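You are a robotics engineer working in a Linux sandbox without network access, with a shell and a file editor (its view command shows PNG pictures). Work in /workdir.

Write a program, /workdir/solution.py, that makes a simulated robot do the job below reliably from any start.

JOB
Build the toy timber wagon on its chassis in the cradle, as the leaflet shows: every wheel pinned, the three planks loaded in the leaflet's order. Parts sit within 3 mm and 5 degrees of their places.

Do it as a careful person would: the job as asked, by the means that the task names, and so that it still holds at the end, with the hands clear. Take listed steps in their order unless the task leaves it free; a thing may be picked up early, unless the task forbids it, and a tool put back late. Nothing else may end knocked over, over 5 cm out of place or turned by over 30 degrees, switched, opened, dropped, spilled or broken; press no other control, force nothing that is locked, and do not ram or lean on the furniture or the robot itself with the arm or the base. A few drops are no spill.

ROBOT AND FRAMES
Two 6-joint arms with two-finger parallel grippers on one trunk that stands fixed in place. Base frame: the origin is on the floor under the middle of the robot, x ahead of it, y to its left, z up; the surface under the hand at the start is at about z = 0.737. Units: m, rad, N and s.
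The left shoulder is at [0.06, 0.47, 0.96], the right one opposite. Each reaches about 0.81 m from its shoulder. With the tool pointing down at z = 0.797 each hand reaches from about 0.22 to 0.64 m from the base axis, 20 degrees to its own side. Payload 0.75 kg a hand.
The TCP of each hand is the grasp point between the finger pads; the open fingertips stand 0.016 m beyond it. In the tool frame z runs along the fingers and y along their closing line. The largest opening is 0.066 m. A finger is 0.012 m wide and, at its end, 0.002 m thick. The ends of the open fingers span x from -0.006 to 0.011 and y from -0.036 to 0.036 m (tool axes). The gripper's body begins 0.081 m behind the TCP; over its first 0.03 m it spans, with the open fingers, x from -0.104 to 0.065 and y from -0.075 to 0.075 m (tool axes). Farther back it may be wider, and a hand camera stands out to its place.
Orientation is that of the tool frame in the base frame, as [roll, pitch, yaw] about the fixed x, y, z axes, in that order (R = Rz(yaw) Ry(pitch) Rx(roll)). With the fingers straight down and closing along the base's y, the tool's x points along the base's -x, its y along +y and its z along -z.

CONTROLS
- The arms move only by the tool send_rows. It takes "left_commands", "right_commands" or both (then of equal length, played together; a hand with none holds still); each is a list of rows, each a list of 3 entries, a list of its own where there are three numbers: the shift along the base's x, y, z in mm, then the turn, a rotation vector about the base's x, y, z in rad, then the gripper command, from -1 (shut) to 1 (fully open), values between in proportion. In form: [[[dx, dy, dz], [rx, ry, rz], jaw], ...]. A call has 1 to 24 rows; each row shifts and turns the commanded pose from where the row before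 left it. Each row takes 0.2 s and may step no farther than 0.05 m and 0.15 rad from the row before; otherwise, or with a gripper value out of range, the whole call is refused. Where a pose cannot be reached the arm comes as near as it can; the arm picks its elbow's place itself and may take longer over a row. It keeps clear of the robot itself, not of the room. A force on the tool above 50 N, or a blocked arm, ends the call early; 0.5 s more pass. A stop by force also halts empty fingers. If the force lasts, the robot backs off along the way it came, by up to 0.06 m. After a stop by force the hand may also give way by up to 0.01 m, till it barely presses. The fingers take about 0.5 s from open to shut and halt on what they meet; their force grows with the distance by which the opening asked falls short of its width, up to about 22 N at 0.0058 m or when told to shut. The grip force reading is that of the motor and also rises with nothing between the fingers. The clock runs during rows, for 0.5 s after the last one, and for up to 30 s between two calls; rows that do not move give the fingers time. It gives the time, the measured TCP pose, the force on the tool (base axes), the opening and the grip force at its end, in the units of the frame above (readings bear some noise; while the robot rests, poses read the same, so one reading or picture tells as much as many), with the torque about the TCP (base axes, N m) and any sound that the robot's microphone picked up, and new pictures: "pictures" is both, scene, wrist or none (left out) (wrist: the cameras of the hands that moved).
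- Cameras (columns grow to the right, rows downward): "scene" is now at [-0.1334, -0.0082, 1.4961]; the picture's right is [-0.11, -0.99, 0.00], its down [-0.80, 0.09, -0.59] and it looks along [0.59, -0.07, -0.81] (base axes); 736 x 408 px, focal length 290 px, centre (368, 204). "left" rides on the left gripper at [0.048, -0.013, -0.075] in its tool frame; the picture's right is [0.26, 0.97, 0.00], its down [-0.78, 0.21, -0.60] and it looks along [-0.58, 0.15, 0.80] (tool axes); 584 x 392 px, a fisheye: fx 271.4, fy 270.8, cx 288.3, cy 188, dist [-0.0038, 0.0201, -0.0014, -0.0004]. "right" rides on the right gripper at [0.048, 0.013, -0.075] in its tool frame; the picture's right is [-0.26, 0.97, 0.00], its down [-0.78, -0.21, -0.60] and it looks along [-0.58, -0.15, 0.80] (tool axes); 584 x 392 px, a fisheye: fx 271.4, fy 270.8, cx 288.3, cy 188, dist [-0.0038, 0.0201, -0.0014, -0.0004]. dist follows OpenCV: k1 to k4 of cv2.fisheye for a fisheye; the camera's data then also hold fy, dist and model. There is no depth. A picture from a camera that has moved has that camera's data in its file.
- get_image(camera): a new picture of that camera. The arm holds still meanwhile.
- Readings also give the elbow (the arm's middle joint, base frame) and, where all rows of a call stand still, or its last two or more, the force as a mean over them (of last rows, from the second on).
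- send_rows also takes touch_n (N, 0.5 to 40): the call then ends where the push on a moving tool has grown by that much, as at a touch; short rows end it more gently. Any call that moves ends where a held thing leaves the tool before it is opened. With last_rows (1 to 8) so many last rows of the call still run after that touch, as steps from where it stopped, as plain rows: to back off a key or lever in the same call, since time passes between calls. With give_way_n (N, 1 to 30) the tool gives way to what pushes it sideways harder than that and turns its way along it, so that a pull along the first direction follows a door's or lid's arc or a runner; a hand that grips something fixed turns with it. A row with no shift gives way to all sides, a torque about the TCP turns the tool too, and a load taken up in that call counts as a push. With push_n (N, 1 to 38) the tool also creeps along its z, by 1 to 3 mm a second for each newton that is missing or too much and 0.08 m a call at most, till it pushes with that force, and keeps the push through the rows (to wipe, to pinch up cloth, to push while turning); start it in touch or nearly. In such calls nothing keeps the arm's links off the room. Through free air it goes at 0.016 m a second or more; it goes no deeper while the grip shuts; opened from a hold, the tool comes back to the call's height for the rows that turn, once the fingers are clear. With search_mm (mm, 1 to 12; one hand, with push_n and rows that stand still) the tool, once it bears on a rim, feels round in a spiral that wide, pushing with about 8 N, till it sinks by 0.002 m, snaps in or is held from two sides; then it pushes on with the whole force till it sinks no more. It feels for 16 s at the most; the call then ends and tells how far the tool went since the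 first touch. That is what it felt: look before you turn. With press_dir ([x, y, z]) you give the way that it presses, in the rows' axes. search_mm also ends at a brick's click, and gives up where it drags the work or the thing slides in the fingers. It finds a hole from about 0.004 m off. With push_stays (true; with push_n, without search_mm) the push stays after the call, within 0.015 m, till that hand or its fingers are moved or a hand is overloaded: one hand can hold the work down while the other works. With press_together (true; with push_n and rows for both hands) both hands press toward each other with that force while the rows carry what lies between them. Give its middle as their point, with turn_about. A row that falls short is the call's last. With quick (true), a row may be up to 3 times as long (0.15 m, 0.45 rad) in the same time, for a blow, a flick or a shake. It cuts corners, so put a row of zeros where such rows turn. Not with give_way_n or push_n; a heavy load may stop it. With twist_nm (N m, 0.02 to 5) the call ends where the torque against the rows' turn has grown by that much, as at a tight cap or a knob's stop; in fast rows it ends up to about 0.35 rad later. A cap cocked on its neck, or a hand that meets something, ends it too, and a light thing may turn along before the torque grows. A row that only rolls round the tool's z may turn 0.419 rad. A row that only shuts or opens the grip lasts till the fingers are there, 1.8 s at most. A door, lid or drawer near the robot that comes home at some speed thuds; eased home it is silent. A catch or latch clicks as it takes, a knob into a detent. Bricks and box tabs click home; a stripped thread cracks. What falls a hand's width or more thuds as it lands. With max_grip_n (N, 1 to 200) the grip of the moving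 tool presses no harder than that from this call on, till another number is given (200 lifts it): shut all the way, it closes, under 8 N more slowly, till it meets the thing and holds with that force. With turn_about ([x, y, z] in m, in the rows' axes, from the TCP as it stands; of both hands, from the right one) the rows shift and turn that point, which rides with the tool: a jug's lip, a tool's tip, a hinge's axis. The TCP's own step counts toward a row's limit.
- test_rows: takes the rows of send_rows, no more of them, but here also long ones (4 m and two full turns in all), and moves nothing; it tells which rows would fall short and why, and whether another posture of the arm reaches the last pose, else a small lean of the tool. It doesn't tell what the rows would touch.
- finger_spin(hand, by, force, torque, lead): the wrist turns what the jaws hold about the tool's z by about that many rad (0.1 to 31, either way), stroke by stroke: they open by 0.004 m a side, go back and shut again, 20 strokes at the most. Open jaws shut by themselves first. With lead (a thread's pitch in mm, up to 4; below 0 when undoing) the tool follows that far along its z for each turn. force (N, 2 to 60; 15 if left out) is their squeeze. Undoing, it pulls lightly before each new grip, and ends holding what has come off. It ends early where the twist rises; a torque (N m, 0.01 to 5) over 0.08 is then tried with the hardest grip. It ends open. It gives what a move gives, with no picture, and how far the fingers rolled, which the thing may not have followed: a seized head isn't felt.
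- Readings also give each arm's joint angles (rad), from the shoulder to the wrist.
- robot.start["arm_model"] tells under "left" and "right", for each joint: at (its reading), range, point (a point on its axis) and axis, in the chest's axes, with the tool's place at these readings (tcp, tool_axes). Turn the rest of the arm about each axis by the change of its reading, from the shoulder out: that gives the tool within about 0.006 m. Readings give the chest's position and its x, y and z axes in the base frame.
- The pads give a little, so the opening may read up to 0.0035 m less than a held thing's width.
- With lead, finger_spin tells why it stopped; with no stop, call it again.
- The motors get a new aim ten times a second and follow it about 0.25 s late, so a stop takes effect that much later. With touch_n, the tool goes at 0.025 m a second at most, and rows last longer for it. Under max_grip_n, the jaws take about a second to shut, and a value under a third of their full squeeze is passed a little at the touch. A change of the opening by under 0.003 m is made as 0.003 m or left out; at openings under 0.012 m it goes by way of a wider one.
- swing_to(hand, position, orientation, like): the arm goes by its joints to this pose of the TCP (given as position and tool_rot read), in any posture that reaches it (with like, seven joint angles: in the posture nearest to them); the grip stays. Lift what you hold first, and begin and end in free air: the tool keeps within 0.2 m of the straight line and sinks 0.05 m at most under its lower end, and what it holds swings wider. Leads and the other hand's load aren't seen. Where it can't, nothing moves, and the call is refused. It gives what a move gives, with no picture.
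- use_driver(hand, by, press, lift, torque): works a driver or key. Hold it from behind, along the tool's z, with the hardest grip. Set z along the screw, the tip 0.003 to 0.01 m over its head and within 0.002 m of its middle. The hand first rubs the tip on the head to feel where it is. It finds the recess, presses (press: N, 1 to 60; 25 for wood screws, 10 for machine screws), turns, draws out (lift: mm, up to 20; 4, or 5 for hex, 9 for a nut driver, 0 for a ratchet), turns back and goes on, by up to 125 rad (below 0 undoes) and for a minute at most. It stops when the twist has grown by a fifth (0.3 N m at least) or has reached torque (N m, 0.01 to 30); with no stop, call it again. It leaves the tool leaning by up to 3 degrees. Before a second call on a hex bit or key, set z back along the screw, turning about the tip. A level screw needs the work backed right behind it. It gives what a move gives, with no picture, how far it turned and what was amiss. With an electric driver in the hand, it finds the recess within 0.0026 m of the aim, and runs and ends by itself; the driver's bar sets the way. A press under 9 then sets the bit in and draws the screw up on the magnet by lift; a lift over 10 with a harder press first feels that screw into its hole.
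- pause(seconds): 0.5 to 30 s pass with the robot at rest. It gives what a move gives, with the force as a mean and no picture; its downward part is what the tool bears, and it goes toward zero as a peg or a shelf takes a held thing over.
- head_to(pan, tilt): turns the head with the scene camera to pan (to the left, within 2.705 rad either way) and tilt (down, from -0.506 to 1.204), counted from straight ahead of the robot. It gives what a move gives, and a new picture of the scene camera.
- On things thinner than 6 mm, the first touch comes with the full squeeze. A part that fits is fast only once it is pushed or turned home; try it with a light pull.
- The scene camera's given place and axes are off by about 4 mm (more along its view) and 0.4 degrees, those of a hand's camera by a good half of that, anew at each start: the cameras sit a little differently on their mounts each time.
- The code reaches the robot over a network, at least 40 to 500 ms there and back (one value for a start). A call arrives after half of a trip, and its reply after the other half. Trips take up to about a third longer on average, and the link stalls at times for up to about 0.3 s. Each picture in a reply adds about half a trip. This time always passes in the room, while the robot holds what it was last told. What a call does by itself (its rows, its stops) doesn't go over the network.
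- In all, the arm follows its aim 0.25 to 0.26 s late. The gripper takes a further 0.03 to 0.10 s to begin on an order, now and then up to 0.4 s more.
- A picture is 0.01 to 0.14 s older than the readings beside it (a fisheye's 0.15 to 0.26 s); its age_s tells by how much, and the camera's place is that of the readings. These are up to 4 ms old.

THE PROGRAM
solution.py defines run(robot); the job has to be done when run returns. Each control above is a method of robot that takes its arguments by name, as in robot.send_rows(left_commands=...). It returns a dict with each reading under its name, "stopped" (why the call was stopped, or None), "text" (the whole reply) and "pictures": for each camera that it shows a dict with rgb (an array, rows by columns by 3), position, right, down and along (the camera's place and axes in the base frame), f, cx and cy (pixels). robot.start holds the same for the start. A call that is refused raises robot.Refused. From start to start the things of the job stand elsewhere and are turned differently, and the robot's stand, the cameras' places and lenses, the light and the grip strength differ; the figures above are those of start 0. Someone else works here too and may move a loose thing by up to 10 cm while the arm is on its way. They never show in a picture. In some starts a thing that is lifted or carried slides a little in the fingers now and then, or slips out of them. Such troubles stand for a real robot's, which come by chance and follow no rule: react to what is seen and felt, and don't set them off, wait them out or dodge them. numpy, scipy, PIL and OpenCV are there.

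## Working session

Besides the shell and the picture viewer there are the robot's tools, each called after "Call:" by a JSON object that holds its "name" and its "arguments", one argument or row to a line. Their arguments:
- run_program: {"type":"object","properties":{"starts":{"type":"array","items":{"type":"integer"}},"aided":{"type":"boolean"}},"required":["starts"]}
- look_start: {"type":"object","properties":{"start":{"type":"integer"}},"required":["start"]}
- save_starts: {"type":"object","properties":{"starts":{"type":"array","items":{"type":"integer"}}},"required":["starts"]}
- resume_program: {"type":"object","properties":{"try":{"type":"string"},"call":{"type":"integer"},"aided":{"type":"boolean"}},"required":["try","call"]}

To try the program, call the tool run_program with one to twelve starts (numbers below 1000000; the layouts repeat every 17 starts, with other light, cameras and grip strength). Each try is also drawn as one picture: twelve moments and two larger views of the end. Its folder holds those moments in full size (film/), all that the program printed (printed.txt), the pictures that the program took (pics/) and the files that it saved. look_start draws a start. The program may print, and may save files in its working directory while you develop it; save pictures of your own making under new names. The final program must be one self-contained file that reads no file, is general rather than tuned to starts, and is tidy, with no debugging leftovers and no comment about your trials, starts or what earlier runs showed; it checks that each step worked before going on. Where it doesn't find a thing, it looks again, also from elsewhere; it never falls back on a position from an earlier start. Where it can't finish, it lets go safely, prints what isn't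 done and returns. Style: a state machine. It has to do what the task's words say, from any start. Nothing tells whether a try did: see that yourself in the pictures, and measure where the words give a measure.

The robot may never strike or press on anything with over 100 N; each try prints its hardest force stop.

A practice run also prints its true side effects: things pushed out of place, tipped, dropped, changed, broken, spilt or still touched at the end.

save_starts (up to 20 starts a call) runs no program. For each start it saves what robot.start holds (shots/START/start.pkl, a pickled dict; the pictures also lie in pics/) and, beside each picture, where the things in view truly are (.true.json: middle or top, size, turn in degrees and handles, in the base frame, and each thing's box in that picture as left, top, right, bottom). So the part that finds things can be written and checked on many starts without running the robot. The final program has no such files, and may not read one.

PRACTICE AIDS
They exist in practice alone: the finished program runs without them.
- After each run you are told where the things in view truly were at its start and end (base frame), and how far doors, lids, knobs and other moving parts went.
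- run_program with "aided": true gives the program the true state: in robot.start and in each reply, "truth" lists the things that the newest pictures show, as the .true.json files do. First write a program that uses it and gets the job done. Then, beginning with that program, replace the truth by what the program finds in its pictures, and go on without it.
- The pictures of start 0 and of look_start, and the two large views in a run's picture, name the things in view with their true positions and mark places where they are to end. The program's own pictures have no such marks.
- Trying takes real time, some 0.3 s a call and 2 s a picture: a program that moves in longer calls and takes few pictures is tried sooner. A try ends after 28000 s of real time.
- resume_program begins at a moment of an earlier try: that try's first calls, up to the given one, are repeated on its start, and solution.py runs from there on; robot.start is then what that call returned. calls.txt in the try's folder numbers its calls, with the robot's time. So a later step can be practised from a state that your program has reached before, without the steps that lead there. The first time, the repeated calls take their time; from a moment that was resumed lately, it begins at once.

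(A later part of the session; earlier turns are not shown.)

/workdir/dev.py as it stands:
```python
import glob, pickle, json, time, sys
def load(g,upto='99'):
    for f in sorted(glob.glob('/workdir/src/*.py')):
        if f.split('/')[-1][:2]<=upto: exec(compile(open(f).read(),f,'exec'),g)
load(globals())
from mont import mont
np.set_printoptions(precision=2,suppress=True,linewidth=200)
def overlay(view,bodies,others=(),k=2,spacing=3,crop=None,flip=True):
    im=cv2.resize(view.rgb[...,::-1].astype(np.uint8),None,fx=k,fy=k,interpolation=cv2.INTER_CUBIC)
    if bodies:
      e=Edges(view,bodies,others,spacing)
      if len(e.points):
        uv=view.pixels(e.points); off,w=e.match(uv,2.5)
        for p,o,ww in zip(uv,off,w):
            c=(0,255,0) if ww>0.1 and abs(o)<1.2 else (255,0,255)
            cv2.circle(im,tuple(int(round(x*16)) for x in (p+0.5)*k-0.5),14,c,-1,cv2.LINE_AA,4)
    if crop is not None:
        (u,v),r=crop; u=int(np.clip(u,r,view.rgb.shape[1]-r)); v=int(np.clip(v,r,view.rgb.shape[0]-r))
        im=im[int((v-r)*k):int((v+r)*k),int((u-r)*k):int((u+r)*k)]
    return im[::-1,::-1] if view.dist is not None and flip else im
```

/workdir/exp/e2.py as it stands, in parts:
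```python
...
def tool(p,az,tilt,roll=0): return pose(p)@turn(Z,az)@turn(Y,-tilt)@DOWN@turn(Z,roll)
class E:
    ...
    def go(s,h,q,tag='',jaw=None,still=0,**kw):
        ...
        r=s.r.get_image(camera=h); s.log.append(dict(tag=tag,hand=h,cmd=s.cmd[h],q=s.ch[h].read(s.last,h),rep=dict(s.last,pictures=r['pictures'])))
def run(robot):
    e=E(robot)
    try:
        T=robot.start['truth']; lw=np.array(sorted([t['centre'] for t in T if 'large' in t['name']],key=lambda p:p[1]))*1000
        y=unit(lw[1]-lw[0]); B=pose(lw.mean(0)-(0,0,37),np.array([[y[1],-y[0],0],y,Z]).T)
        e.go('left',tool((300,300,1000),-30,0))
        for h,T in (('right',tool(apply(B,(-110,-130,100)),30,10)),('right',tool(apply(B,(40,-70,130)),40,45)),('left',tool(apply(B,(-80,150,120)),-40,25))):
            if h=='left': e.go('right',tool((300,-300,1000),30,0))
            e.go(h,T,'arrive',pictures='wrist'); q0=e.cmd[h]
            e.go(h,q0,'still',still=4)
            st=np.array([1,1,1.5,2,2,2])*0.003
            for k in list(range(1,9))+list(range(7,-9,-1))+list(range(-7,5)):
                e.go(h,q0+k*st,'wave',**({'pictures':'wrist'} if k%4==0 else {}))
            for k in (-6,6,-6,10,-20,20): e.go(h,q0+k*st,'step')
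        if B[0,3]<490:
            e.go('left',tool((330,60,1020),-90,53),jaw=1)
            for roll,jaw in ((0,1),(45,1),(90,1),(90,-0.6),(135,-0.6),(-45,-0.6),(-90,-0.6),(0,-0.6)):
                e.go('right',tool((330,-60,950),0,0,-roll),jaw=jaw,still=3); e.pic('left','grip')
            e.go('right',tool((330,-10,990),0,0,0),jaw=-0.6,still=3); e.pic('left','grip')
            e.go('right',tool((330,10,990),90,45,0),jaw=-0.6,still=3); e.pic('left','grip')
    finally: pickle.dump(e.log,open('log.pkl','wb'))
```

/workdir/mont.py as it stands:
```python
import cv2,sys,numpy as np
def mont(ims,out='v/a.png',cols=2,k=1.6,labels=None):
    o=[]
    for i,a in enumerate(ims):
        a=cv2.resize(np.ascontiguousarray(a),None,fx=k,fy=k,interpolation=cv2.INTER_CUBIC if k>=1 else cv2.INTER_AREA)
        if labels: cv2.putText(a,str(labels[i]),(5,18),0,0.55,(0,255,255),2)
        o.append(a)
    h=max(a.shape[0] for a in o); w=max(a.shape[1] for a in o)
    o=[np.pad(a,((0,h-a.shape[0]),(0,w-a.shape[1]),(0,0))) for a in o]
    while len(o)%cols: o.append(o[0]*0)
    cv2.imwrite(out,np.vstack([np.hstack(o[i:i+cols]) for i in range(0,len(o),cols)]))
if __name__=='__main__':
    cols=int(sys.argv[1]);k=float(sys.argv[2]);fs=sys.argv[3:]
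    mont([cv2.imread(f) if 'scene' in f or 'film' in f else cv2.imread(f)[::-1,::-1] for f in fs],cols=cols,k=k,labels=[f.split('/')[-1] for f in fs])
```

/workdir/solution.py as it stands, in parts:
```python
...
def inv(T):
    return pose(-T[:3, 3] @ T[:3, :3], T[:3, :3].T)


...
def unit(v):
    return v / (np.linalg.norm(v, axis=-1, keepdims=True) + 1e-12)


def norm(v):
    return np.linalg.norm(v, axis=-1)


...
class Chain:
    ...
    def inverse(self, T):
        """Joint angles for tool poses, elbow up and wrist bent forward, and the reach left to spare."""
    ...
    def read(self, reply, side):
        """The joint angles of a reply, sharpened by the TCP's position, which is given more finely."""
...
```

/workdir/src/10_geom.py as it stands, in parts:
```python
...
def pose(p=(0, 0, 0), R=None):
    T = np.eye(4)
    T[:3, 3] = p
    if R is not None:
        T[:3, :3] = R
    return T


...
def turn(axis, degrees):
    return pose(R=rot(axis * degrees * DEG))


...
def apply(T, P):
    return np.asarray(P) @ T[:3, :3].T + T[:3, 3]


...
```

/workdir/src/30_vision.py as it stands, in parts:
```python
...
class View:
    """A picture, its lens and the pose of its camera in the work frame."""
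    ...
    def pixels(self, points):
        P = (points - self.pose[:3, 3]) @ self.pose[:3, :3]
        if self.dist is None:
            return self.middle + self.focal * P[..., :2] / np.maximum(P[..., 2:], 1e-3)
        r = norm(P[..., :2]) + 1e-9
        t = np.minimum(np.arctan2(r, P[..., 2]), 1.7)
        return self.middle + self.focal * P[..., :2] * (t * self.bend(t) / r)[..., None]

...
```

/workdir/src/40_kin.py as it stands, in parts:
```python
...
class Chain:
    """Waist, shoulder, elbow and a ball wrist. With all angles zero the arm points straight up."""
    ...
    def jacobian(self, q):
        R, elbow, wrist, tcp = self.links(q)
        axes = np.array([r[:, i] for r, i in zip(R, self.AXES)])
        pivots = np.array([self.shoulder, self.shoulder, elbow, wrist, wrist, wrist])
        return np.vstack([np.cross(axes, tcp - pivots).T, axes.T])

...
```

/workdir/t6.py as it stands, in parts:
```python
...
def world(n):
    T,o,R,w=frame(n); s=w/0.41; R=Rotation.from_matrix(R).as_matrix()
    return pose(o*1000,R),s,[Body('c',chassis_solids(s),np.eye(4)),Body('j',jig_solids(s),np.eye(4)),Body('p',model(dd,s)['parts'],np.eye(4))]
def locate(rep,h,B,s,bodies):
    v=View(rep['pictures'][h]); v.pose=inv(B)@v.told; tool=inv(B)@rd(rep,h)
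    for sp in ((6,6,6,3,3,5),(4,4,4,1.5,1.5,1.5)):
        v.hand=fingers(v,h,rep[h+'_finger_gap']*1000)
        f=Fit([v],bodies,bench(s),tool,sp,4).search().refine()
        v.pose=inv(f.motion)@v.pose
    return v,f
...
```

View /workdir/v/a.png

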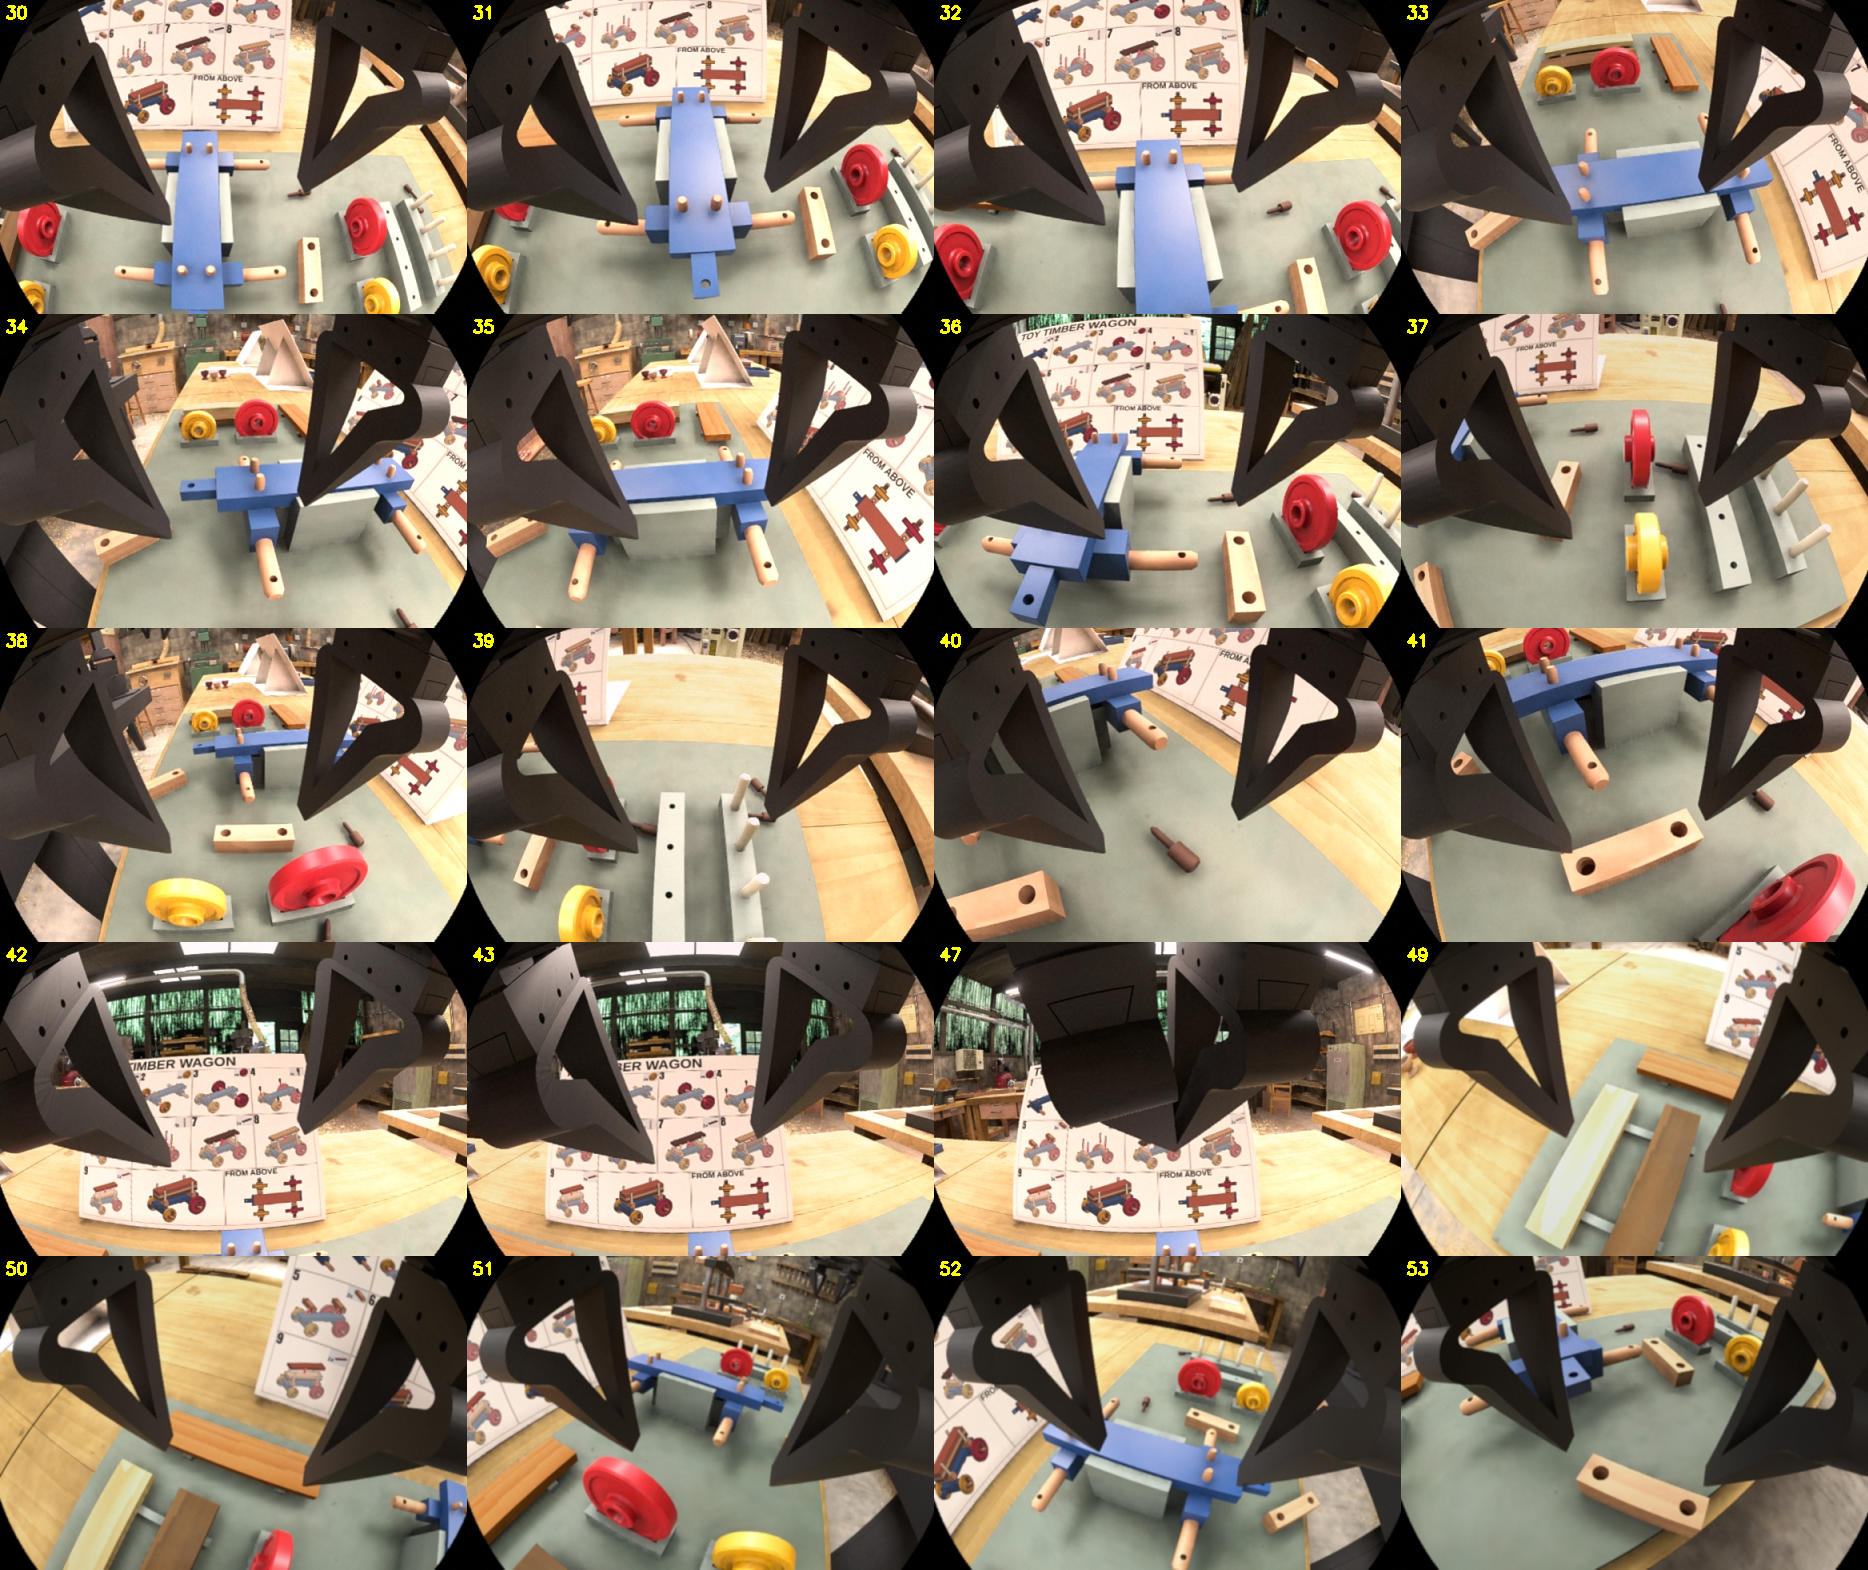

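```bash
cd /workdir && python3 - <<'E'
from t6 import *
L=pickle.load(open('data/tour14.pkl','rb'))
B,s,bodies=world(14)
ims=[]
V={i:locate(L[i]['rep'],L[i]['hand'],B,s,bodies)[0] for i in (30,32,31,50,51,33)}
V[0]=locate(L[0]['rep'],'right',B,s,bodies)[0];V[1]=locate(L[0]['rep'],'left',B,s,bodies)[0]
def rect(v,x0,lean,yaw,ys,hs,k):
    y,h=np.meshgrid(np.arange(*ys,-1/k),np.arange(*hs,-1/k))
    P=apply(pose((x0,0,-12*s))@turn(Z,yaw)@turn(Y,lean),np.dstack([0*y,y,h]))
    return cv2.remap(v.rgb,v.pixels(P).astype(np.float32),None,cv2.INTER_CUBIC)
from scipy.optimize import minimize
def cost(p):
    a=[cv2.GaussianBlur(rect(V[i],*p,(-10,-120),(120,10),1).mean(2),(0,0),sg).ravel() for i in (30,32,31,0)]
    return -np.corrcoef(a).mean()
p=[190,30,0]
for sg in (6,3,1.5): p=minimize(cost,p,method='Nelder-Mead',options=dict(initial_simplex=np.vstack([p,p+np.diag([10,5,3])]))).x; print(p,cost(p),s)
a=rect(V[32],*p,(10,-140),(100,0),6).clip(0,255).astype(np.uint8)[...,::-1]
b=rect(V[1],*p,(300,-150),(300,0),2).clip(0,255).astype(np.uint8)[...,::-1]
mont([a,b],k=1)
E
```

```text
[208.843  27.516  -3.64 ] -0.9908867482609447 0.9760037314271228
[205.84   27.969  -1.729] -0.9891691189275552 0.9760037314271228
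[204.034  28.653  -1.084] -0.9856962979112858 0.9760037314271228
```

View /workdir/v/a.png

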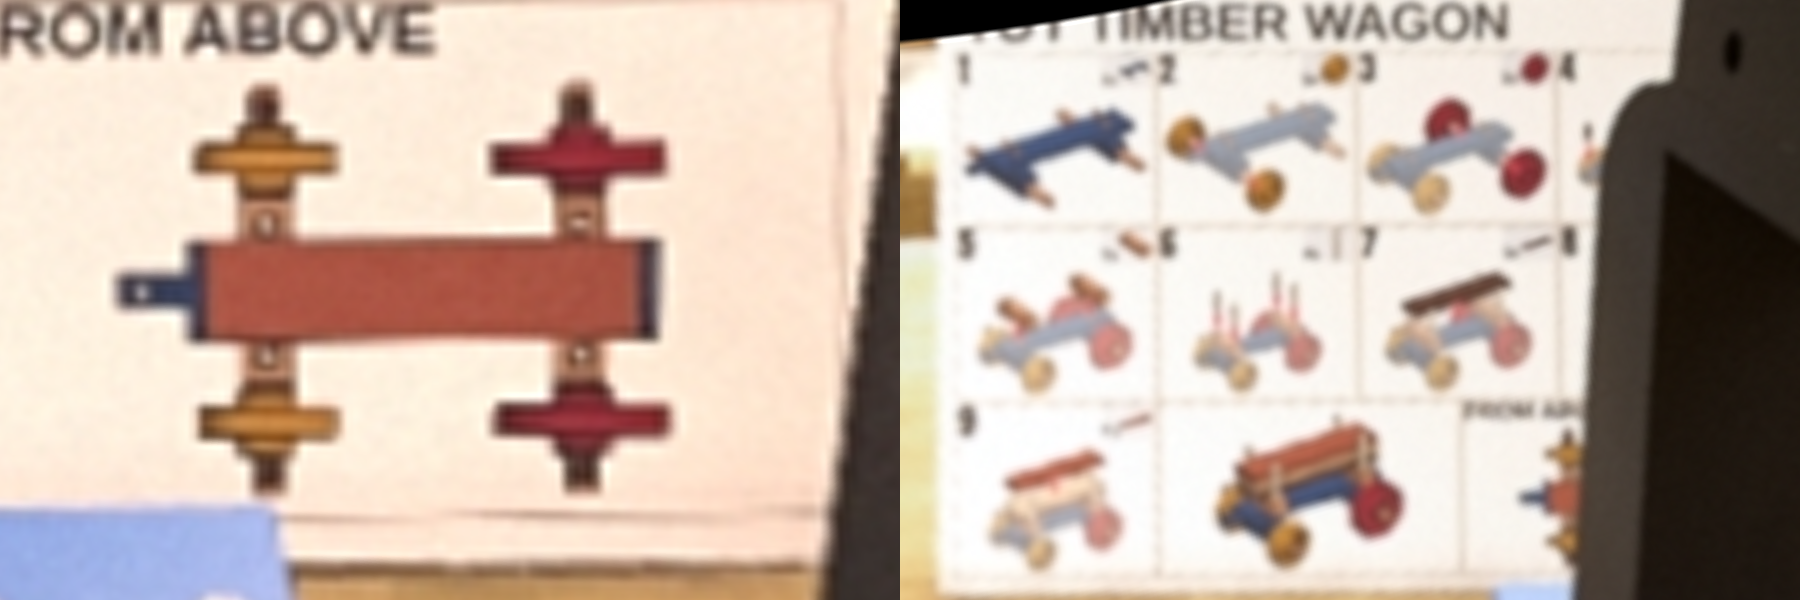

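```bash
cd /workdir
python3 - <<'E'
s=open('exp/e2.py').read()
s=s[:s.index('def run(robot)')]+'''
def run(robot):
    e=E(robot); np.set_printoptions(precision=1,suppress=True,linewidth=200)
    def show(tag):
        l=e.log[-1]; h=l['hand']; r=l['rep']
        print(tag,apply(inv(B),np.array(r[h+'_position'])*1000),(l['cmd']-l['q'])*1000,r.get(h+'_mean force',r[h+'_ft_force']),r[h+'_finger_gap'],r['stopped'] or '')
    def wig(h):
        q0=e.cmd[h]
        for k in (0.05,0): e.go(h,q0-k,'wig',still=3); show('wig')
    try:
        T=robot.start['truth']; lw=np.array(sorted([t['centre'] for t in T if 'large' in t['name']],key=lambda p:p[1]))*1000
        s=norm(lw[1]-lw[0])/410
        y=unit(lw[1]-lw[0]); B=pose(lw.mean(0)-(0,0,38*s),np.array([[y[1],-y[0],0],y,Z]).T)
        e.go('left',tool((300,400,1000),-30,0))
        h='right'; at=lambda x,y,z:B@tool((x*s,y*s,z),0,0)
        e.go(h,at(-47,-275,90),jaw=-1); wig(h)
        T=at(-47,-275,70); r=robot.swing_to(hand=h,position=(T[:3,3]/1000).tolist(),orientation=Rotation.from_matrix(T[:3,:3]).as_euler('xyz').tolist())
        print(r['text']); e.cmd[h]=e.ch[h].inverse(T)[0]; e.log.append(dict(tag='swing',hand=h,cmd=e.cmd[h],q=e.ch[h].read(r,h),rep=r)); show('swing')
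        e.go(h,e.cmd[h],still=3); show('still'); wig(h)
        for z in (45,38,32,26,20,14,20,32,70): e.go(h,at(-47,-275,z),'press',still=4); show('press%d'%z)
        wig(h)
        e.go(h,at(-47,-275,70),jaw=0.3,still=3); e.go(h,at(-47,-275,24),still=2); e.go(h,at(-47,-275,24),jaw=-1,still=3,pictures='both'); show('grip')
        for x in (8,16,24,32,40,50,60):
            e.go(h,at(-47-x,-275,24),'pull',still=4,pictures='both' if x in(32,60) else 'none'); show('pull%d'%x)
        e.go(h,at(-47-45,-275,24),jaw=0.3,still=3); e.go(h,at(-47-45,-275,70),still=3,pictures='both'); e.go(h,at(-47-45,-275,70),jaw=-1,still=3)
        e.go(h,at(-47-45,-275,10),touch_n=4); show('touch'); print(e.last['text'])
        e.cmd[h]=e.log[-1]['q']; e.go(h,e.cmd[h],still=4); show('still')
        e.go(h,at(-47-45,-275,70)); wig(h)
    finally: pickle.dump(e.log,open('log.pkl','wb'))
'''
open('exp/e3.py','w').write(s)
E
cat src/*.py exp/e3.py > solution.py
```

```text
(no output)
```

Call:
{"name": "run_program", "arguments": {
  "starts": [14,12],
  "aided": true
}}

```text
start 14: the program ran to its end; ended at 70 s after 37 calls; force stops 1, the hardest at 58 N; side effects: none; picture: runs/006_start14/film.png
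truly, at the start (base frame, m): small wheel middle [0.394, 0.161, 0.774], turned -3.0 degrees; linchpin middle [0.471, -0.281, 0.75], turned -19.0 degrees; small wheel middle [0.371, -0.238, 0.774], turned -3.0 degrees; linchpin middle [0.544, -0.183, 0.75], turned 6.0 degrees; large wheel middle [0.492, 0.156, 0.782], turned -169.0 degrees; linchpin middle [0.479, -0.412, 0.75], turned -10.0 degrees; large wheel middle [0.469, -0.244, 0.782], turned -169.0 degrees; wagon bolster middle [0.435, -0.167, 0.755], turned -11.0 degrees; wagon bolster middle [0.322, -0.044, 0.755], turned -150.0 degrees; wagon stake middle [0.349, -0.369, 0.785], turned -93.0 degrees; wagon stake middle [0.393, -0.372, 0.785], turned -93.0 degrees; wagon stake middle [0.437, -0.374, 0.785], turned -93.0 degrees; wagon stake middle [0.481, -0.377, 0.785], turned -93.0 degrees; dark toy plank middle [0.448, 0.241, 0.759], turned -93.0 degrees; pale toy plank middle [0.452, 0.317, 0.759], turned -93.0 degrees; reddish toy plank middle [0.6, 0.213, 0.759], turned -3.0 degrees
truly, at the end (base frame, m): small wheel middle [0.394, 0.161, 0.774], turned -3.0 degrees; small wheel middle [0.372, -0.238, 0.774], turned -3.0 degrees; linchpin middle [0.544, -0.183, 0.75], turned 6.0 degrees; large wheel middle [0.492, 0.156, 0.782], turned -156.0 degrees; large wheel middle [0.469, -0.244, 0.782], turned -156.0 degrees; wagon bolster middle [0.436, -0.167, 0.755], turned -11.0 degrees; wagon bolster middle [0.323, -0.044, 0.755], turned -150.0 degrees; wagon stake middle [0.349, -0.369, 0.785], turned -93.0 degrees; wagon stake middle [0.393, -0.372, 0.785], turned -93.0 degrees; wagon stake middle [0.437, -0.374, 0.785], turned -93.0 degrees; wagon stake middle [0.481, -0.377, 0.785], turned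 -93.0 degrees; dark toy plank middle [0.448, 0.242, 0.759], turned -93.0 degrees; pale toy plank middle [0.452, 0.318, 0.759], turned -93.0 degrees; reddish toy plank middle [0.6, 0.213, 0.759], turned -3.0 degrees; wagon jig board middle [0.466, -0.043, 0.769], turned -93.0 degrees; wagon chassis middle [0.495, -0.045, 0.793], turned -93.0 degrees
s limit at 58 N (the readings are from after the stop); the commanded pose is now the measured one
press20 [ -43.7 -270.1   40.9] [  4.7  53.8  -1.2   2.7 -40.    5.3] [1.58, 0.67, -1.6] 0.0 
press32 [ -44.6 -270.7   52. ] [  5.2  52.2  -2.3   2.  -39.3   5.8] [1.64, 0.44, -1.29] 0.0 
press70 [ -45.4 -271.5   87.6] [  5.7  40.8   7.1   2.6 -45.8   3.9] [-0.54, -0.13, -1.44] 0.0 
wig [  -1.4 -277.7  118.1] [  3.   24.8  17.9 -11.7 -43.6  19.7] [-0.44, -0.04, -1.6] 0.0 
wig [ -37.  -266.9   99.4] [  5.9  58.8  26.4   0.2 -46.1   7.9] [0.2, -0.13, 0.96] 0.0 
grip [ -39.9 -268.    53. ] [  4.8  72.1   2.8   1.7 -41.1   3.8] [0.6, -0.04, 1.13] 0.0 
pull8 [ -48.6 -269.8   47.1] [  7.7  56.2   6.8   2.6 -44.4   6. ] [1.91, 0.45, -0.57] 0.0 
pull16 [ -56.4 -269.3   45.3] [  6.4  49.9  11.7   3.4 -48.8   1.8] [2.41, 1.04, -1.18] 0.0 
pull24 [ -64.4 -269.7   45.7] [  7.4  52.9  10.2   3.5 -50.3   2.8] [2.62, 0.79, -1.15] 0.0 
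pull32 [ -72.  -269.1   46.8] [  6.2  55.9  12.1   4.1 -54.3   3.1] [2.18, 1.23, -1.19] 0.0 
pull40 [ -79.2 -269.4   47.3] [  7.7  57.6  13.6   5.4 -57.4   1.7] [2.09, 1.01, -1.26] 0.0 
pull50 [ -89.2 -268.2   47.9] [  4.8  59.9  15.1   5.9 -60.8  -1. ] [2.36, 0.89, -1.39] 0.0 
pull60 [ -98.1 -267.4   49.5] [  3.9  63.9  19.3   7.2 -68.4  -3.6] [2.37, 0.88, -1.3] 0.0 
touch [ -83.3 -265.    41. ] [ -2.4  83.8   6.2   8.6 -55.3  -4.1] [-0.2, 0.6, 1.6] 0.0 
clock: 63.7
left_position: [0.2997, 0.4004, 1.005]
left_tool_rot: [-3.117, -0.007, 2.614]
left_ft_force: [1.3, -1.2, -0.3]
left_wrist_torque: [0.05, 0.0, 0.01]
left_finger_gap: 0.0661
left_gripper_force: 0.0
left_joint angles: [0.265, -0.333, 0.0, 2.1, 0.021, 1.389, -0.267]
left_elbow: [0.0192, 0.481, 1.263]
right_position: [0.3821, -0.3038, 0.7859]
right_tool_rot: [3.128, 0.033, 3.089]
right_ft_force: [-0.2, 0.6, 1.6]
right_wrist_torque: [0.01, 0.02, -0.01]
right_finger_gap: 0.0
right_gripper_force: 22.8
right_joint angles: [0.478, 0.375, 0.0, 2.079, -0.009, 0.653, 0.538]
right_elbow: [0.2069, -0.394, 1.2172]
right joints allow a turn about the tool's z of: [2.443, -3.491]
chest position: [0.0001, 0.0, 0.96]
chest axes: [[1.0, 0.0, 0.0], [0.0, 1.0, 0.0], [0.0, 0.0, 1.0]]
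head pan, tilt: [-0.126, 1.103]
stops so far: 1, the hardest at 58 N
still [ -83.4 -265.1   40.7] [ 0.  -0.7 -0.1  0.3  0.2 -0.1] [0.2, 0.22, 1.27] 0.0 
wig [ -55.3 -276.6   88.2] [  1.6 -21.  -19.4 -14.4   0.4   7.7] [0.09, 0.28, -1.57] 0.0 
wig [ -90.3 -268.6   70.1] [-0.2  2.5 -3.7 -1.6  4.4 -0.7] [0.11, -0.18, 0.36] 0.0

start 12: the program ran to its end; ended at 73 s after 37 calls; force stops 0; side effects: none; picture: runs/006_start12/film.png
truly, at the start (base frame, m): small wheel middle [0.418, 0.246, 0.778], turned -171.0 degrees; linchpin middle [0.365, -0.1, 0.755], turned -5.0 degrees; small wheel middle [0.401, -0.141, 0.778], turned -171.0 degrees; linchpin middle [0.329, -0.193, 0.755], turned 95.0 degrees; large wheel middle [0.512, 0.242, 0.785], turned -3.0 degrees; linchpin middle [0.577, -0.318, 0.755], turned -45.0 degrees; large wheel middle [0.496, -0.145, 0.785], turned -3.0 degrees; linchpin middle [0.481, -0.342, 0.755], turned 56.0 degrees; wagon bolster middle [0.356, 0.138, 0.759], turned -56.0 degrees; wagon bolster middle [0.445, 0.194, 0.759], turned -174.0 degrees; wagon stake middle [0.381, -0.268, 0.788], turned -92.0 degrees; wagon stake middle [0.424, -0.27, 0.788], turned -92.0 degrees; wagon stake middle [0.466, -0.272, 0.788], turned -92.0 degrees; wagon stake middle [0.509, -0.273, 0.788], turned -92.0 degrees; dark toy plank middle [0.469, 0.325, 0.763], turned -92.0 degrees; pale toy plank middle [0.472, 0.398, 0.763], turned -92.0 degrees
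truly, at the end (base frame, m): small wheel middle [0.402, 0.244, 0.778], turned -36.0 degrees; linchpin middle [0.332, -0.099, 0.755], turned -8.0 degrees; small wheel middle [0.361, -0.141, 0.778], turned -36.0 degrees; linchpin middle [0.286, -0.192, 0.755], turned 91.0 degrees; large wheel middle [0.496, 0.234, 0.785], turned -6.0 degrees; linchpin middle [0.525, -0.329, 0.755], turned -49.0 degrees; large wheel middle [0.455, -0.151, 0.785], turned -6.0 degrees; linchpin middle [0.431, -0.343, 0.755], turned 52.0 degrees; wagon bolster middle [0.334, 0.14, 0.759], turned -60.0 degrees; wagon bolster middle [0.426, 0.19, 0.759], turned -178.0 degrees; wagon stake middle [0.333, -0.267, 0.788], turned -96.0 degrees; wagon stake middle [0.376, -0.271, 0.788], turned -97.0 degrees; wagon stake middle [0.418, -0.276, 0.788], turned -96.0 degrees; wagon stake middle [0.46, -0.28, 0.788], turned -96.0 degrees; dark toy plank middle [0.457, 0.319, 0.763], turned -96.0 degrees; pale toy plank middle [0.465, 0.392, 0.763], turned -96.0 degrees
.17, -1.3] 0.0 
wig [ -42.9 -261.9   66.2] [  5.2 -11.2   5.6   0.7  -2.1   6.6] [0.39, -0.08, 0.59] 0.0 
grip [ -45.8 -260.2   20.2] [-1.7 -7.6 -0.9  2.   2.   0.7] [1.31, -0.01, 2.02] 0.0248 
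pull8 [ -46.1 -260.3   20.2] [  7.3 -15.5  14.6   3.4   8.3  10.6] [8.79, 4.71, 3.31] 0.0248 
pull16 [ -52.5 -261.3   20.2] [ 10.1 -15.4  14.    5.4  10.7  13.8] [9.15, 4.41, 3.05] 0.0245 
pull24 [ -59.1 -261.7   19.9] [ 12.  -17.1  15.9   5.8  10.3  13.2] [9.67, 4.54, 2.65] 0.0245 
pull32 [ -67.6 -262.    20. ] [ 12.  -14.8  11.5   5.   11.7   8.6] [9.0, 4.63, 2.77] 0.0245 
pull40 [ -75.1 -262.3   19.8] [ 13.4 -15.8  12.4   3.3   9.6   5.3] [8.03, 4.68, 2.99] 0.0245 
pull50 [ -83.6 -263.3   19.9] [ 16.9 -16.   13.    3.3   9.    2.9] [8.15, 3.71, 2.75] 0.0245 
pull60 [ -90.7 -264.2   19.7] [ 22.3 -17.8  15.3   3.6  11.1   1.6] [9.93, 4.38, 1.83] 0.0245 
 stopped in row 2 (right hand): the force on the tool changed by as much as was asked; the commanded pose now lies on the row's line, as far along as the tool got
touch [ -90.3 -260.8   38.4] [ -2.6  62.8   4.9  -1.9 -84.8  -0.1] [0.4, 1.5, 3.8] 0.0 stopped in row 2 (right hand): the force on the tool changed by as much as was asked; the commanded pose now lies on the row's line, as far along as the tool got
clock: 66.3
left_position: [0.3002, 0.3978, 1.0041]
left_tool_rot: [-3.124, 0.0, 2.623]
left_ft_force: [0.0, 0.0, 0.8]
left_wrist_torque: [-0.05, 0.05, 0.01]
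left_finger_gap: 0.0661
left_gripper_force: 0.0
left_joint angles: [0.279, -0.335, 0.0, 2.105, 0.017, 1.377, -0.244]
left_elbow: [0.0192, 0.4819, 1.2629]
right_position: [0.403, -0.2083, 0.7875]
right_tool_rot: [-3.131, -0.014, 3.101]
right_ft_force: [0.4, 1.5, 3.8]
right_wrist_torque: [-0.02, 0.0, -0.03]
right_finger_gap: 0.0
right_gripper_force: 22.9
right_joint angles: [0.651, 0.553, 0.0, 1.733, 0.002, 0.873, 0.689]
right_elbow: [0.226, -0.3438, 1.1842]
right joints allow a turn about the tool's z of: [2.269, -3.665]
chest position: [-0.0001, 0.0, 0.9601]
chest axes: [[1.0, 0.0, 0.0], [0.0, 1.0, -0.0001], [0.0, 0.0001, 1.0]]
head pan, tilt: [0.188, 0.82]
stopped in row 2 (right hand): the force on the tool changed by as much as was asked; the commanded pose now lies on the row's line, as far along as the tool got
still [ -90.3 -260.8   38.4] [0. 0. 0. 0. 0. 0.] [0.5, 1.21, 3.6] 0.0 
wig [ -44.3 -264.4   97.7] [ -0.  -20.3   2.7  -2.9 -11.7   2.7] [0.64, 0.46, -1.52] 0.0 
wig [ -83.  -260.2   75.9] [ 6.1  9.2  7.9  0.4 -7.3  5.6] [-0.11, -0.11, 0.7] 0.0
```

```bash
cd /workdir && for s in 14 12; do grep -v -E '^(left|right|chest|head|clock)' runs/006_start$s/printed.txt | head -20; done; python3 mont.py 2 1 runs/006_start12/pics/0{23,30}_{scene,right}.png 2>&1 || ls runs/006_start12/pics
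```

```text
wig [ -11.3 -283.8  115.5] [  8.   -2.1 -29.2 -16.2   7.8  15.7] [-0.14, -0.09, -1.03] 0.0 
wig [ -44.  -270.1   96.8] [ 6.5 22.4 -8.5 -3.1  8.6  8.6] [0.35, 0.01, 0.62] 0.0 
swing [ -46.3 -271.    68.8] [ 6.  -0.2 -4.8 -3.5  2.9  5.1] [0.7, 0.3, 1.1] 0.0 
still [ -46.3 -270.8   67.8] [ 5.3 -2.3 -5.6 -3.1  6.3  3.6] [0.51, 0.03, 0.96] 0.0 
wig [ -12.4 -281.1   88.2] [ -2.  -25.9 -16.8  -6.   -7.1  -0.9] [0.02, 0.18, -1.61] 0.0 
wig [ -47.  -272.9   66.9] [  8.8  -1.7 -10.9  -1.4   8.8  12.3] [0.5, 0.1, 0.75] 0.0 
press45 [ -47.5 -270.4   41.5] [ 2.7 -4.7 -7.7 -2.2  9.6  6. ] [0.6, 0.2, 0.82] 0.0 
press38 [ -47.  -270.3   40.1] [ 3.2  8.4 -5.5 -2.3 -4.3  5.3] [-3.02, -2.51, 13.23] 0.0 
press32 [ -46.9 -270.2   39.9] [  2.9  22.   -3.5  -1.9 -20.    6. ] [-6.92, -4.7, 24.02] 0.0 
press26 [ -45.3 -269.3   40. ] [  2.8  37.3  -3.2  -2.1 -25.9   6. ] [-9.83, -5.03, 33.85] 0.0 
press20 [ -43.5 -268.4   39.7] [  2.7  51.6  -2.8  -1.4 -30.2   5.8] [-12.93, -6.37, 40.83] 0.0 
press stopped in row 3 (right hand): the force on the tool passed its limit at 58 N (the readings are from after the stop); the commanded pose is now the measured one
press14 [ -41.5 -268.9   41.1] [  4.6  69.4  -1.1   2.8 -43.5   5.2] [-15.06, -7.88, 48.08] 0.0 stopped in row 3 (right hand): the force on the tool passed its limit at 58 N (the readings are from after the stop); the commanded pose is now the measured one
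press20 [ -43.7 -270.1   40.9] [  4.7  53.8  -1.2   2.7 -40.    5.3] [1.58, 0.67, -1.6] 0.0 
press32 [ -44.6 -270.7   52. ] [  5.2  52.2  -2.3   2.  -39.3   5.8] [1.64, 0.44, -1.29] 0.0 
press70 [ -45.4 -271.5   87.6] [  5.7  40.8   7.1   2.6 -45.8   3.9] [-0.54, -0.13, -1.44] 0.0 
wig [  -1.4 -277.7  118.1] [  3.   24.8  17.9 -11.7 -43.6  19.7] [-0.44, -0.04, -1.6] 0.0 
wig [ -37.  -266.9   99.4] [  5.9  58.8  26.4   0.2 -46.1   7.9] [0.2, -0.13, 0.96] 0.0 
grip [ -39.9 -268.    53. ] [  4.8  72.1   2.8   1.7 -41.1   3.8] [0.6, -0.04, 1.13] 0.0 
pull8 [ -48.6 -269.8   47.1] [  7.7  56.2   6.8   2.6 -44.4   6. ] [1.91, 0.45, -0.57] 0.0 
wig [  -8.5 -270.9  117.1] [ -3.4  -8.3 -27.4  -7.1   5.7   3.6] [0.04, 0.16, -1.06] 0.0 
wig [ -45.8 -263.3   92.9] [  6.8  17.8 -20.6  -6.7   9.2  10.3] [-0.35, -0.6, 0.42] 0.0 
swing [ -45.7 -263.9   65.5] [ 4.9 -6.5 -5.9  1.9 -2.1  2.7] [0.1, -0.8, 0.4] 0.0 
still [ -45.6 -264.    65. ] [ 5.1 -7.8 -5.5  2.  -1.7  2.7] [-0.44, -0.43, 0.79] 0.0 
wig [  -8.9 -270.8   87.5] [ -6.  -33.9 -15.6   0.3  -6.6  -7.2] [0.22, 0.18, -1.52] 0.0 
wig [ -43.9 -262.6   66.4] [ 5.3 -7.2 -0.8  0.8  0.2  6.6] [0.43, -0.07, 0.57] 0.0 
press45 [ -44.9 -263.6   41.1] [ 5.9 -7.1 -2.5  0.1 -2.2  6.6] [0.43, -0.25, 0.92] 0.0 
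press38 [ -44.4 -263.1   38.4] [ 5.5  2.  -2.2  0.6 -7.1  6.3] [-1.16, -1.27, 6.47] 0.0 
press32 [ -43.9 -262.6   38.5] [  5.4  14.   -0.3   0.6 -17.9   6.2] [-4.7, -3.68, 16.24] 0.0 
press26 [ -42.  -261.4   38.5] [  5.7  25.9   1.5  -0.2 -21.2   6.1] [-7.11, -4.87, 23.91] 0.0 
press20 [ -40.8 -260.3   38.3] [  5.5  37.4   3.2  -0.3 -27.    6.1] [-9.59, -6.38, 28.92] 0.0 
press14 [ -39.  -259.1   38.2] [  5.9  49.4   4.2  -1.1 -30.    6.6] [-11.11, -7.85, 33.56] 0.0 
press20 [ -39.  -259.    38.2] [  5.8  36.7   3.9  -1.2 -16.9   6.5] [-9.5, -6.3, 29.31] 0.0 
press32 [ -39.3 -259.    38.4] [ 5.4 11.4  4.2 -1.1  4.8  6.3] [-0.07, -0.17, 12.63] 0.0 
press70 [ -50.  -266.1   52.3] [  4.7 -32.2 -11.2  -2.    3.5   6.3] [1.26, 0.75, -1.33] 0.0 
wig [  -8.  -269.6   86.7] [ -7.4 -38.1 -11.2   1.1  -4.6  -3.1] [0.25, 0.17, -1.3] 0.0 
wig [ -42.9 -261.9   66.2] [  5.2 -11.2   5.6   0.7  -2.1   6.6] [0.39, -0.08, 0.59] 0.0 
grip [ -45.8 -260.2   20.2] [-1.7 -7.6 -0.9  2.   2.   0.7] [1.31, -0.01, 2.02] 0.0248 
pull8 [ -46.1 -260.3   20.2] [  7.3 -15.5  14.6   3.4   8.3  10.6] [8.79, 4.71, 3.31] 0.0248 
pull16 [ -52.5 -261.3   20.2] [ 10.1 -15.4  14.    5.4  10.7  13.8] [9.15, 4.41, 3.05] 0.0245 
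[ WARN:0@0.007] global loadsave.cpp:275 findDecoder imread_('runs/006_start12/pics/023_scene.png'): can't open/read file: check file path/integrity
[ WARN:0@0.007] global loadsave.cpp:275 findDecoder imread_('runs/006_start12/pics/023_right.png'): can't open/read file: check file path/integrity
Traceback (most recent call last):
  File "/workdir/mont.py", line 14, in <module>
    mont([cv2.imread(f) if 'scene' in f or 'film' in f else cv2.imread(f)[::-1,::-1] for f in fs],cols=cols,k=k,labels=[f.split('/')[-1] for f in fs])
                                                            ~~~~~~~~~~~~~^^^^^^^^^^^
TypeError: 'NoneType' object is not subscriptable
000_left.json
000_left.png
000_right.json
000_right.png
000_scene.json
000_scene.png
029_right.json
029_right.png
029_scene.json
029_scene.png
034_right.json
034_right.png
034_scene.json
034_scene.png
037_right.json
037_right.png
037_scene.json
037_scene.png
039_right.json
039_right.png
039_scene.json
039_scene.png
```

View /workdir/runs/006_start12/film.png

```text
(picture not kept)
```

```bash
cd /workdir
python3 - <<'E'
from dev import *
np.set_printoptions(precision=1)
for n,hi in ((12,-5),(14,12)):
    L=pickle.load(open(f'runs/006_start{n}/log.pkl','rb')); c=Chain(L[0]['rep']['arm_model']['right'],L[0]['rep']['chest position'])
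    E=[];T=[]
    for e in L[6:hi]:
        r=e['rep']; W=np.r_[r['right_mean force'],np.array(r['right_wrist_torque'])*1000]
        t=-c.jacobian(e['q']).T@W/1000; E.append((e['cmd']-e['q'])*1000); T.append(t)
        if n==12: print('%-6s'%e['tag'],' '.join('%6.1f/%5.2f'%x for x in zip(E[-1],t)))
    E,T=np.array(E),np.array(T); print([round(np.polyfit(E[:,j],T[:,j],1)[0]*1000) for j in range(6)])
E
```

```text
          5.1/ 0.04   -7.8/ 0.23   -5.5/-0.08    2.0/ 0.02   -1.7/-0.18    2.7/ 0.01
wig      -6.0/ 0.02  -33.9/-0.73  -15.6/-0.34    0.3/-0.06   -6.6/ 0.01   -7.2/-0.04
wig       5.3/ 0.09   -7.2/ 0.28   -0.8/ 0.23    0.8/ 0.08    0.2/ 0.04    6.6/ 0.05
press     5.9/ 0.19   -7.1/ 0.42   -2.5/ 0.25    0.1/ 0.12   -2.2/-0.01    6.6/ 0.02
press     5.5/ 0.17    2.0/ 2.66   -2.2/ 0.85    0.6/ 0.12   -7.1/-0.41    6.3/ 0.03
press     5.4/ 0.22   14.0/ 6.41   -0.3/ 1.50    0.6/ 0.10  -17.9/-1.35    6.2/-0.00
press     5.7/ 0.04   25.9/ 9.58    1.5/ 2.40   -0.2/ 0.07  -21.2/-1.84    6.1/ 0.02
press     5.5/-0.03   37.4/11.44    3.2/ 2.52   -0.3/ 0.05  -27.0/-2.41    6.1/ 0.04
press     5.9/ 0.19   49.4/13.28    4.2/ 2.87   -1.1/ 0.11  -30.0/-2.81    6.6/ 0.01
press     5.8/ 0.03   36.7/11.81    3.9/ 2.82   -1.2/ 0.00  -16.9/-2.23    6.5/-0.03
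press     5.4/ 0.03   11.4/ 6.05    4.2/ 3.15   -1.1/ 0.03    4.8/ 0.12    6.3/ 0.02
press     4.7/-0.02  -32.2/-0.37  -11.2/ 0.23   -2.0/ 0.03    3.5/ 0.31    6.3/ 0.05
wig      -7.4/ 0.03  -38.1/-0.65  -11.2/-0.31    1.1/-0.03   -4.6/-0.01   -3.1/-0.04
wig       5.2/ 0.09  -11.2/ 0.33    5.6/ 0.27    0.7/ 0.11   -2.1/ 0.07    6.6/ 0.04
          4.9/ 0.05  -10.8/ 0.41    1.7/ 0.36    2.9/ 0.05   -2.1/ 0.06    1.4/ 0.04
          2.7/ 0.20   -7.9/ 0.28    0.1/ 0.15    3.5/ 0.07   -3.4/-0.02   -2.0/ 0.02
         -1.7/ 0.14   -7.6/ 1.08   -0.9/ 0.82    2.0/ 0.28    2.0/ 0.14    0.7/ 0.20
pull      7.3/ 0.17  -15.5/ 3.10   14.6/ 4.30    3.4/ 0.53    8.3/ 1.65   10.6/ 0.29
pull     10.1/ 0.39  -15.4/ 2.99   14.0/ 4.32    5.4/ 0.62   10.7/ 1.68   13.8/ 0.30
pull     12.0/ 0.53  -17.1/ 2.92   15.9/ 4.48    5.8/ 0.66   10.3/ 1.81   13.2/ 0.28
pull     12.0/ 0.51  -14.8/ 2.80   11.5/ 4.28    5.0/ 0.51   11.7/ 1.65    8.6/ 0.13
pull     13.4/ 0.43  -15.8/ 2.72   12.4/ 4.02    3.3/ 0.35    9.6/ 1.48    5.3/-0.02
pull     16.9/ 0.85  -16.0/ 2.53   13.0/ 3.82    3.3/ 0.48    9.0/ 1.41    2.9/-0.04
pull     22.3/ 1.18  -17.8/ 2.47   15.3/ 4.39    3.6/ 0.47   11.1/ 1.77    1.6/-0.12
         -3.6/-0.04   -5.9/ 0.01  -17.3/-0.56    0.2/-0.04    4.3/-0.32   -1.7/-0.05
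         -2.8/-0.10  -29.0/-0.64  -19.6/-0.31   -1.5/-0.05    5.7/ 0.03    0.3/-0.01
         -2.9/-0.09  -29.9/-0.60  -14.9/-0.32   -1.9/-0.08   -2.5/ 0.07   -0.0/-0.04
[37, 169, 157, 83, 105, 15]
[-3, 179, 97, 32, 67, 5]
```

```bash
cd /workdir && python3 - <<'E'
from t6 import *
ims=[]
for n in range(17):
    B,s,bodies=world(n); rep=pickle.load(open(f'shots/{n}/start.pkl','rb')); v=View(rep['pictures']['scene']); v.pose=inv(B)@v.told
    y,x=np.meshgrid(np.arange(750,-750,-3.),np.arange(420,-300,-3.))
    im=cv2.remap(v.rgb,v.pixels(np.dstack([x,y,0*x-12])).astype(np.float32),None,cv2.INTER_CUBIC).clip(0,255).astype(np.uint8)[...,::-1]
    ims.append(im)
mont(ims,cols=4,k=0.9,labels=list(range(17)))
E
```

```text
(no output)
```

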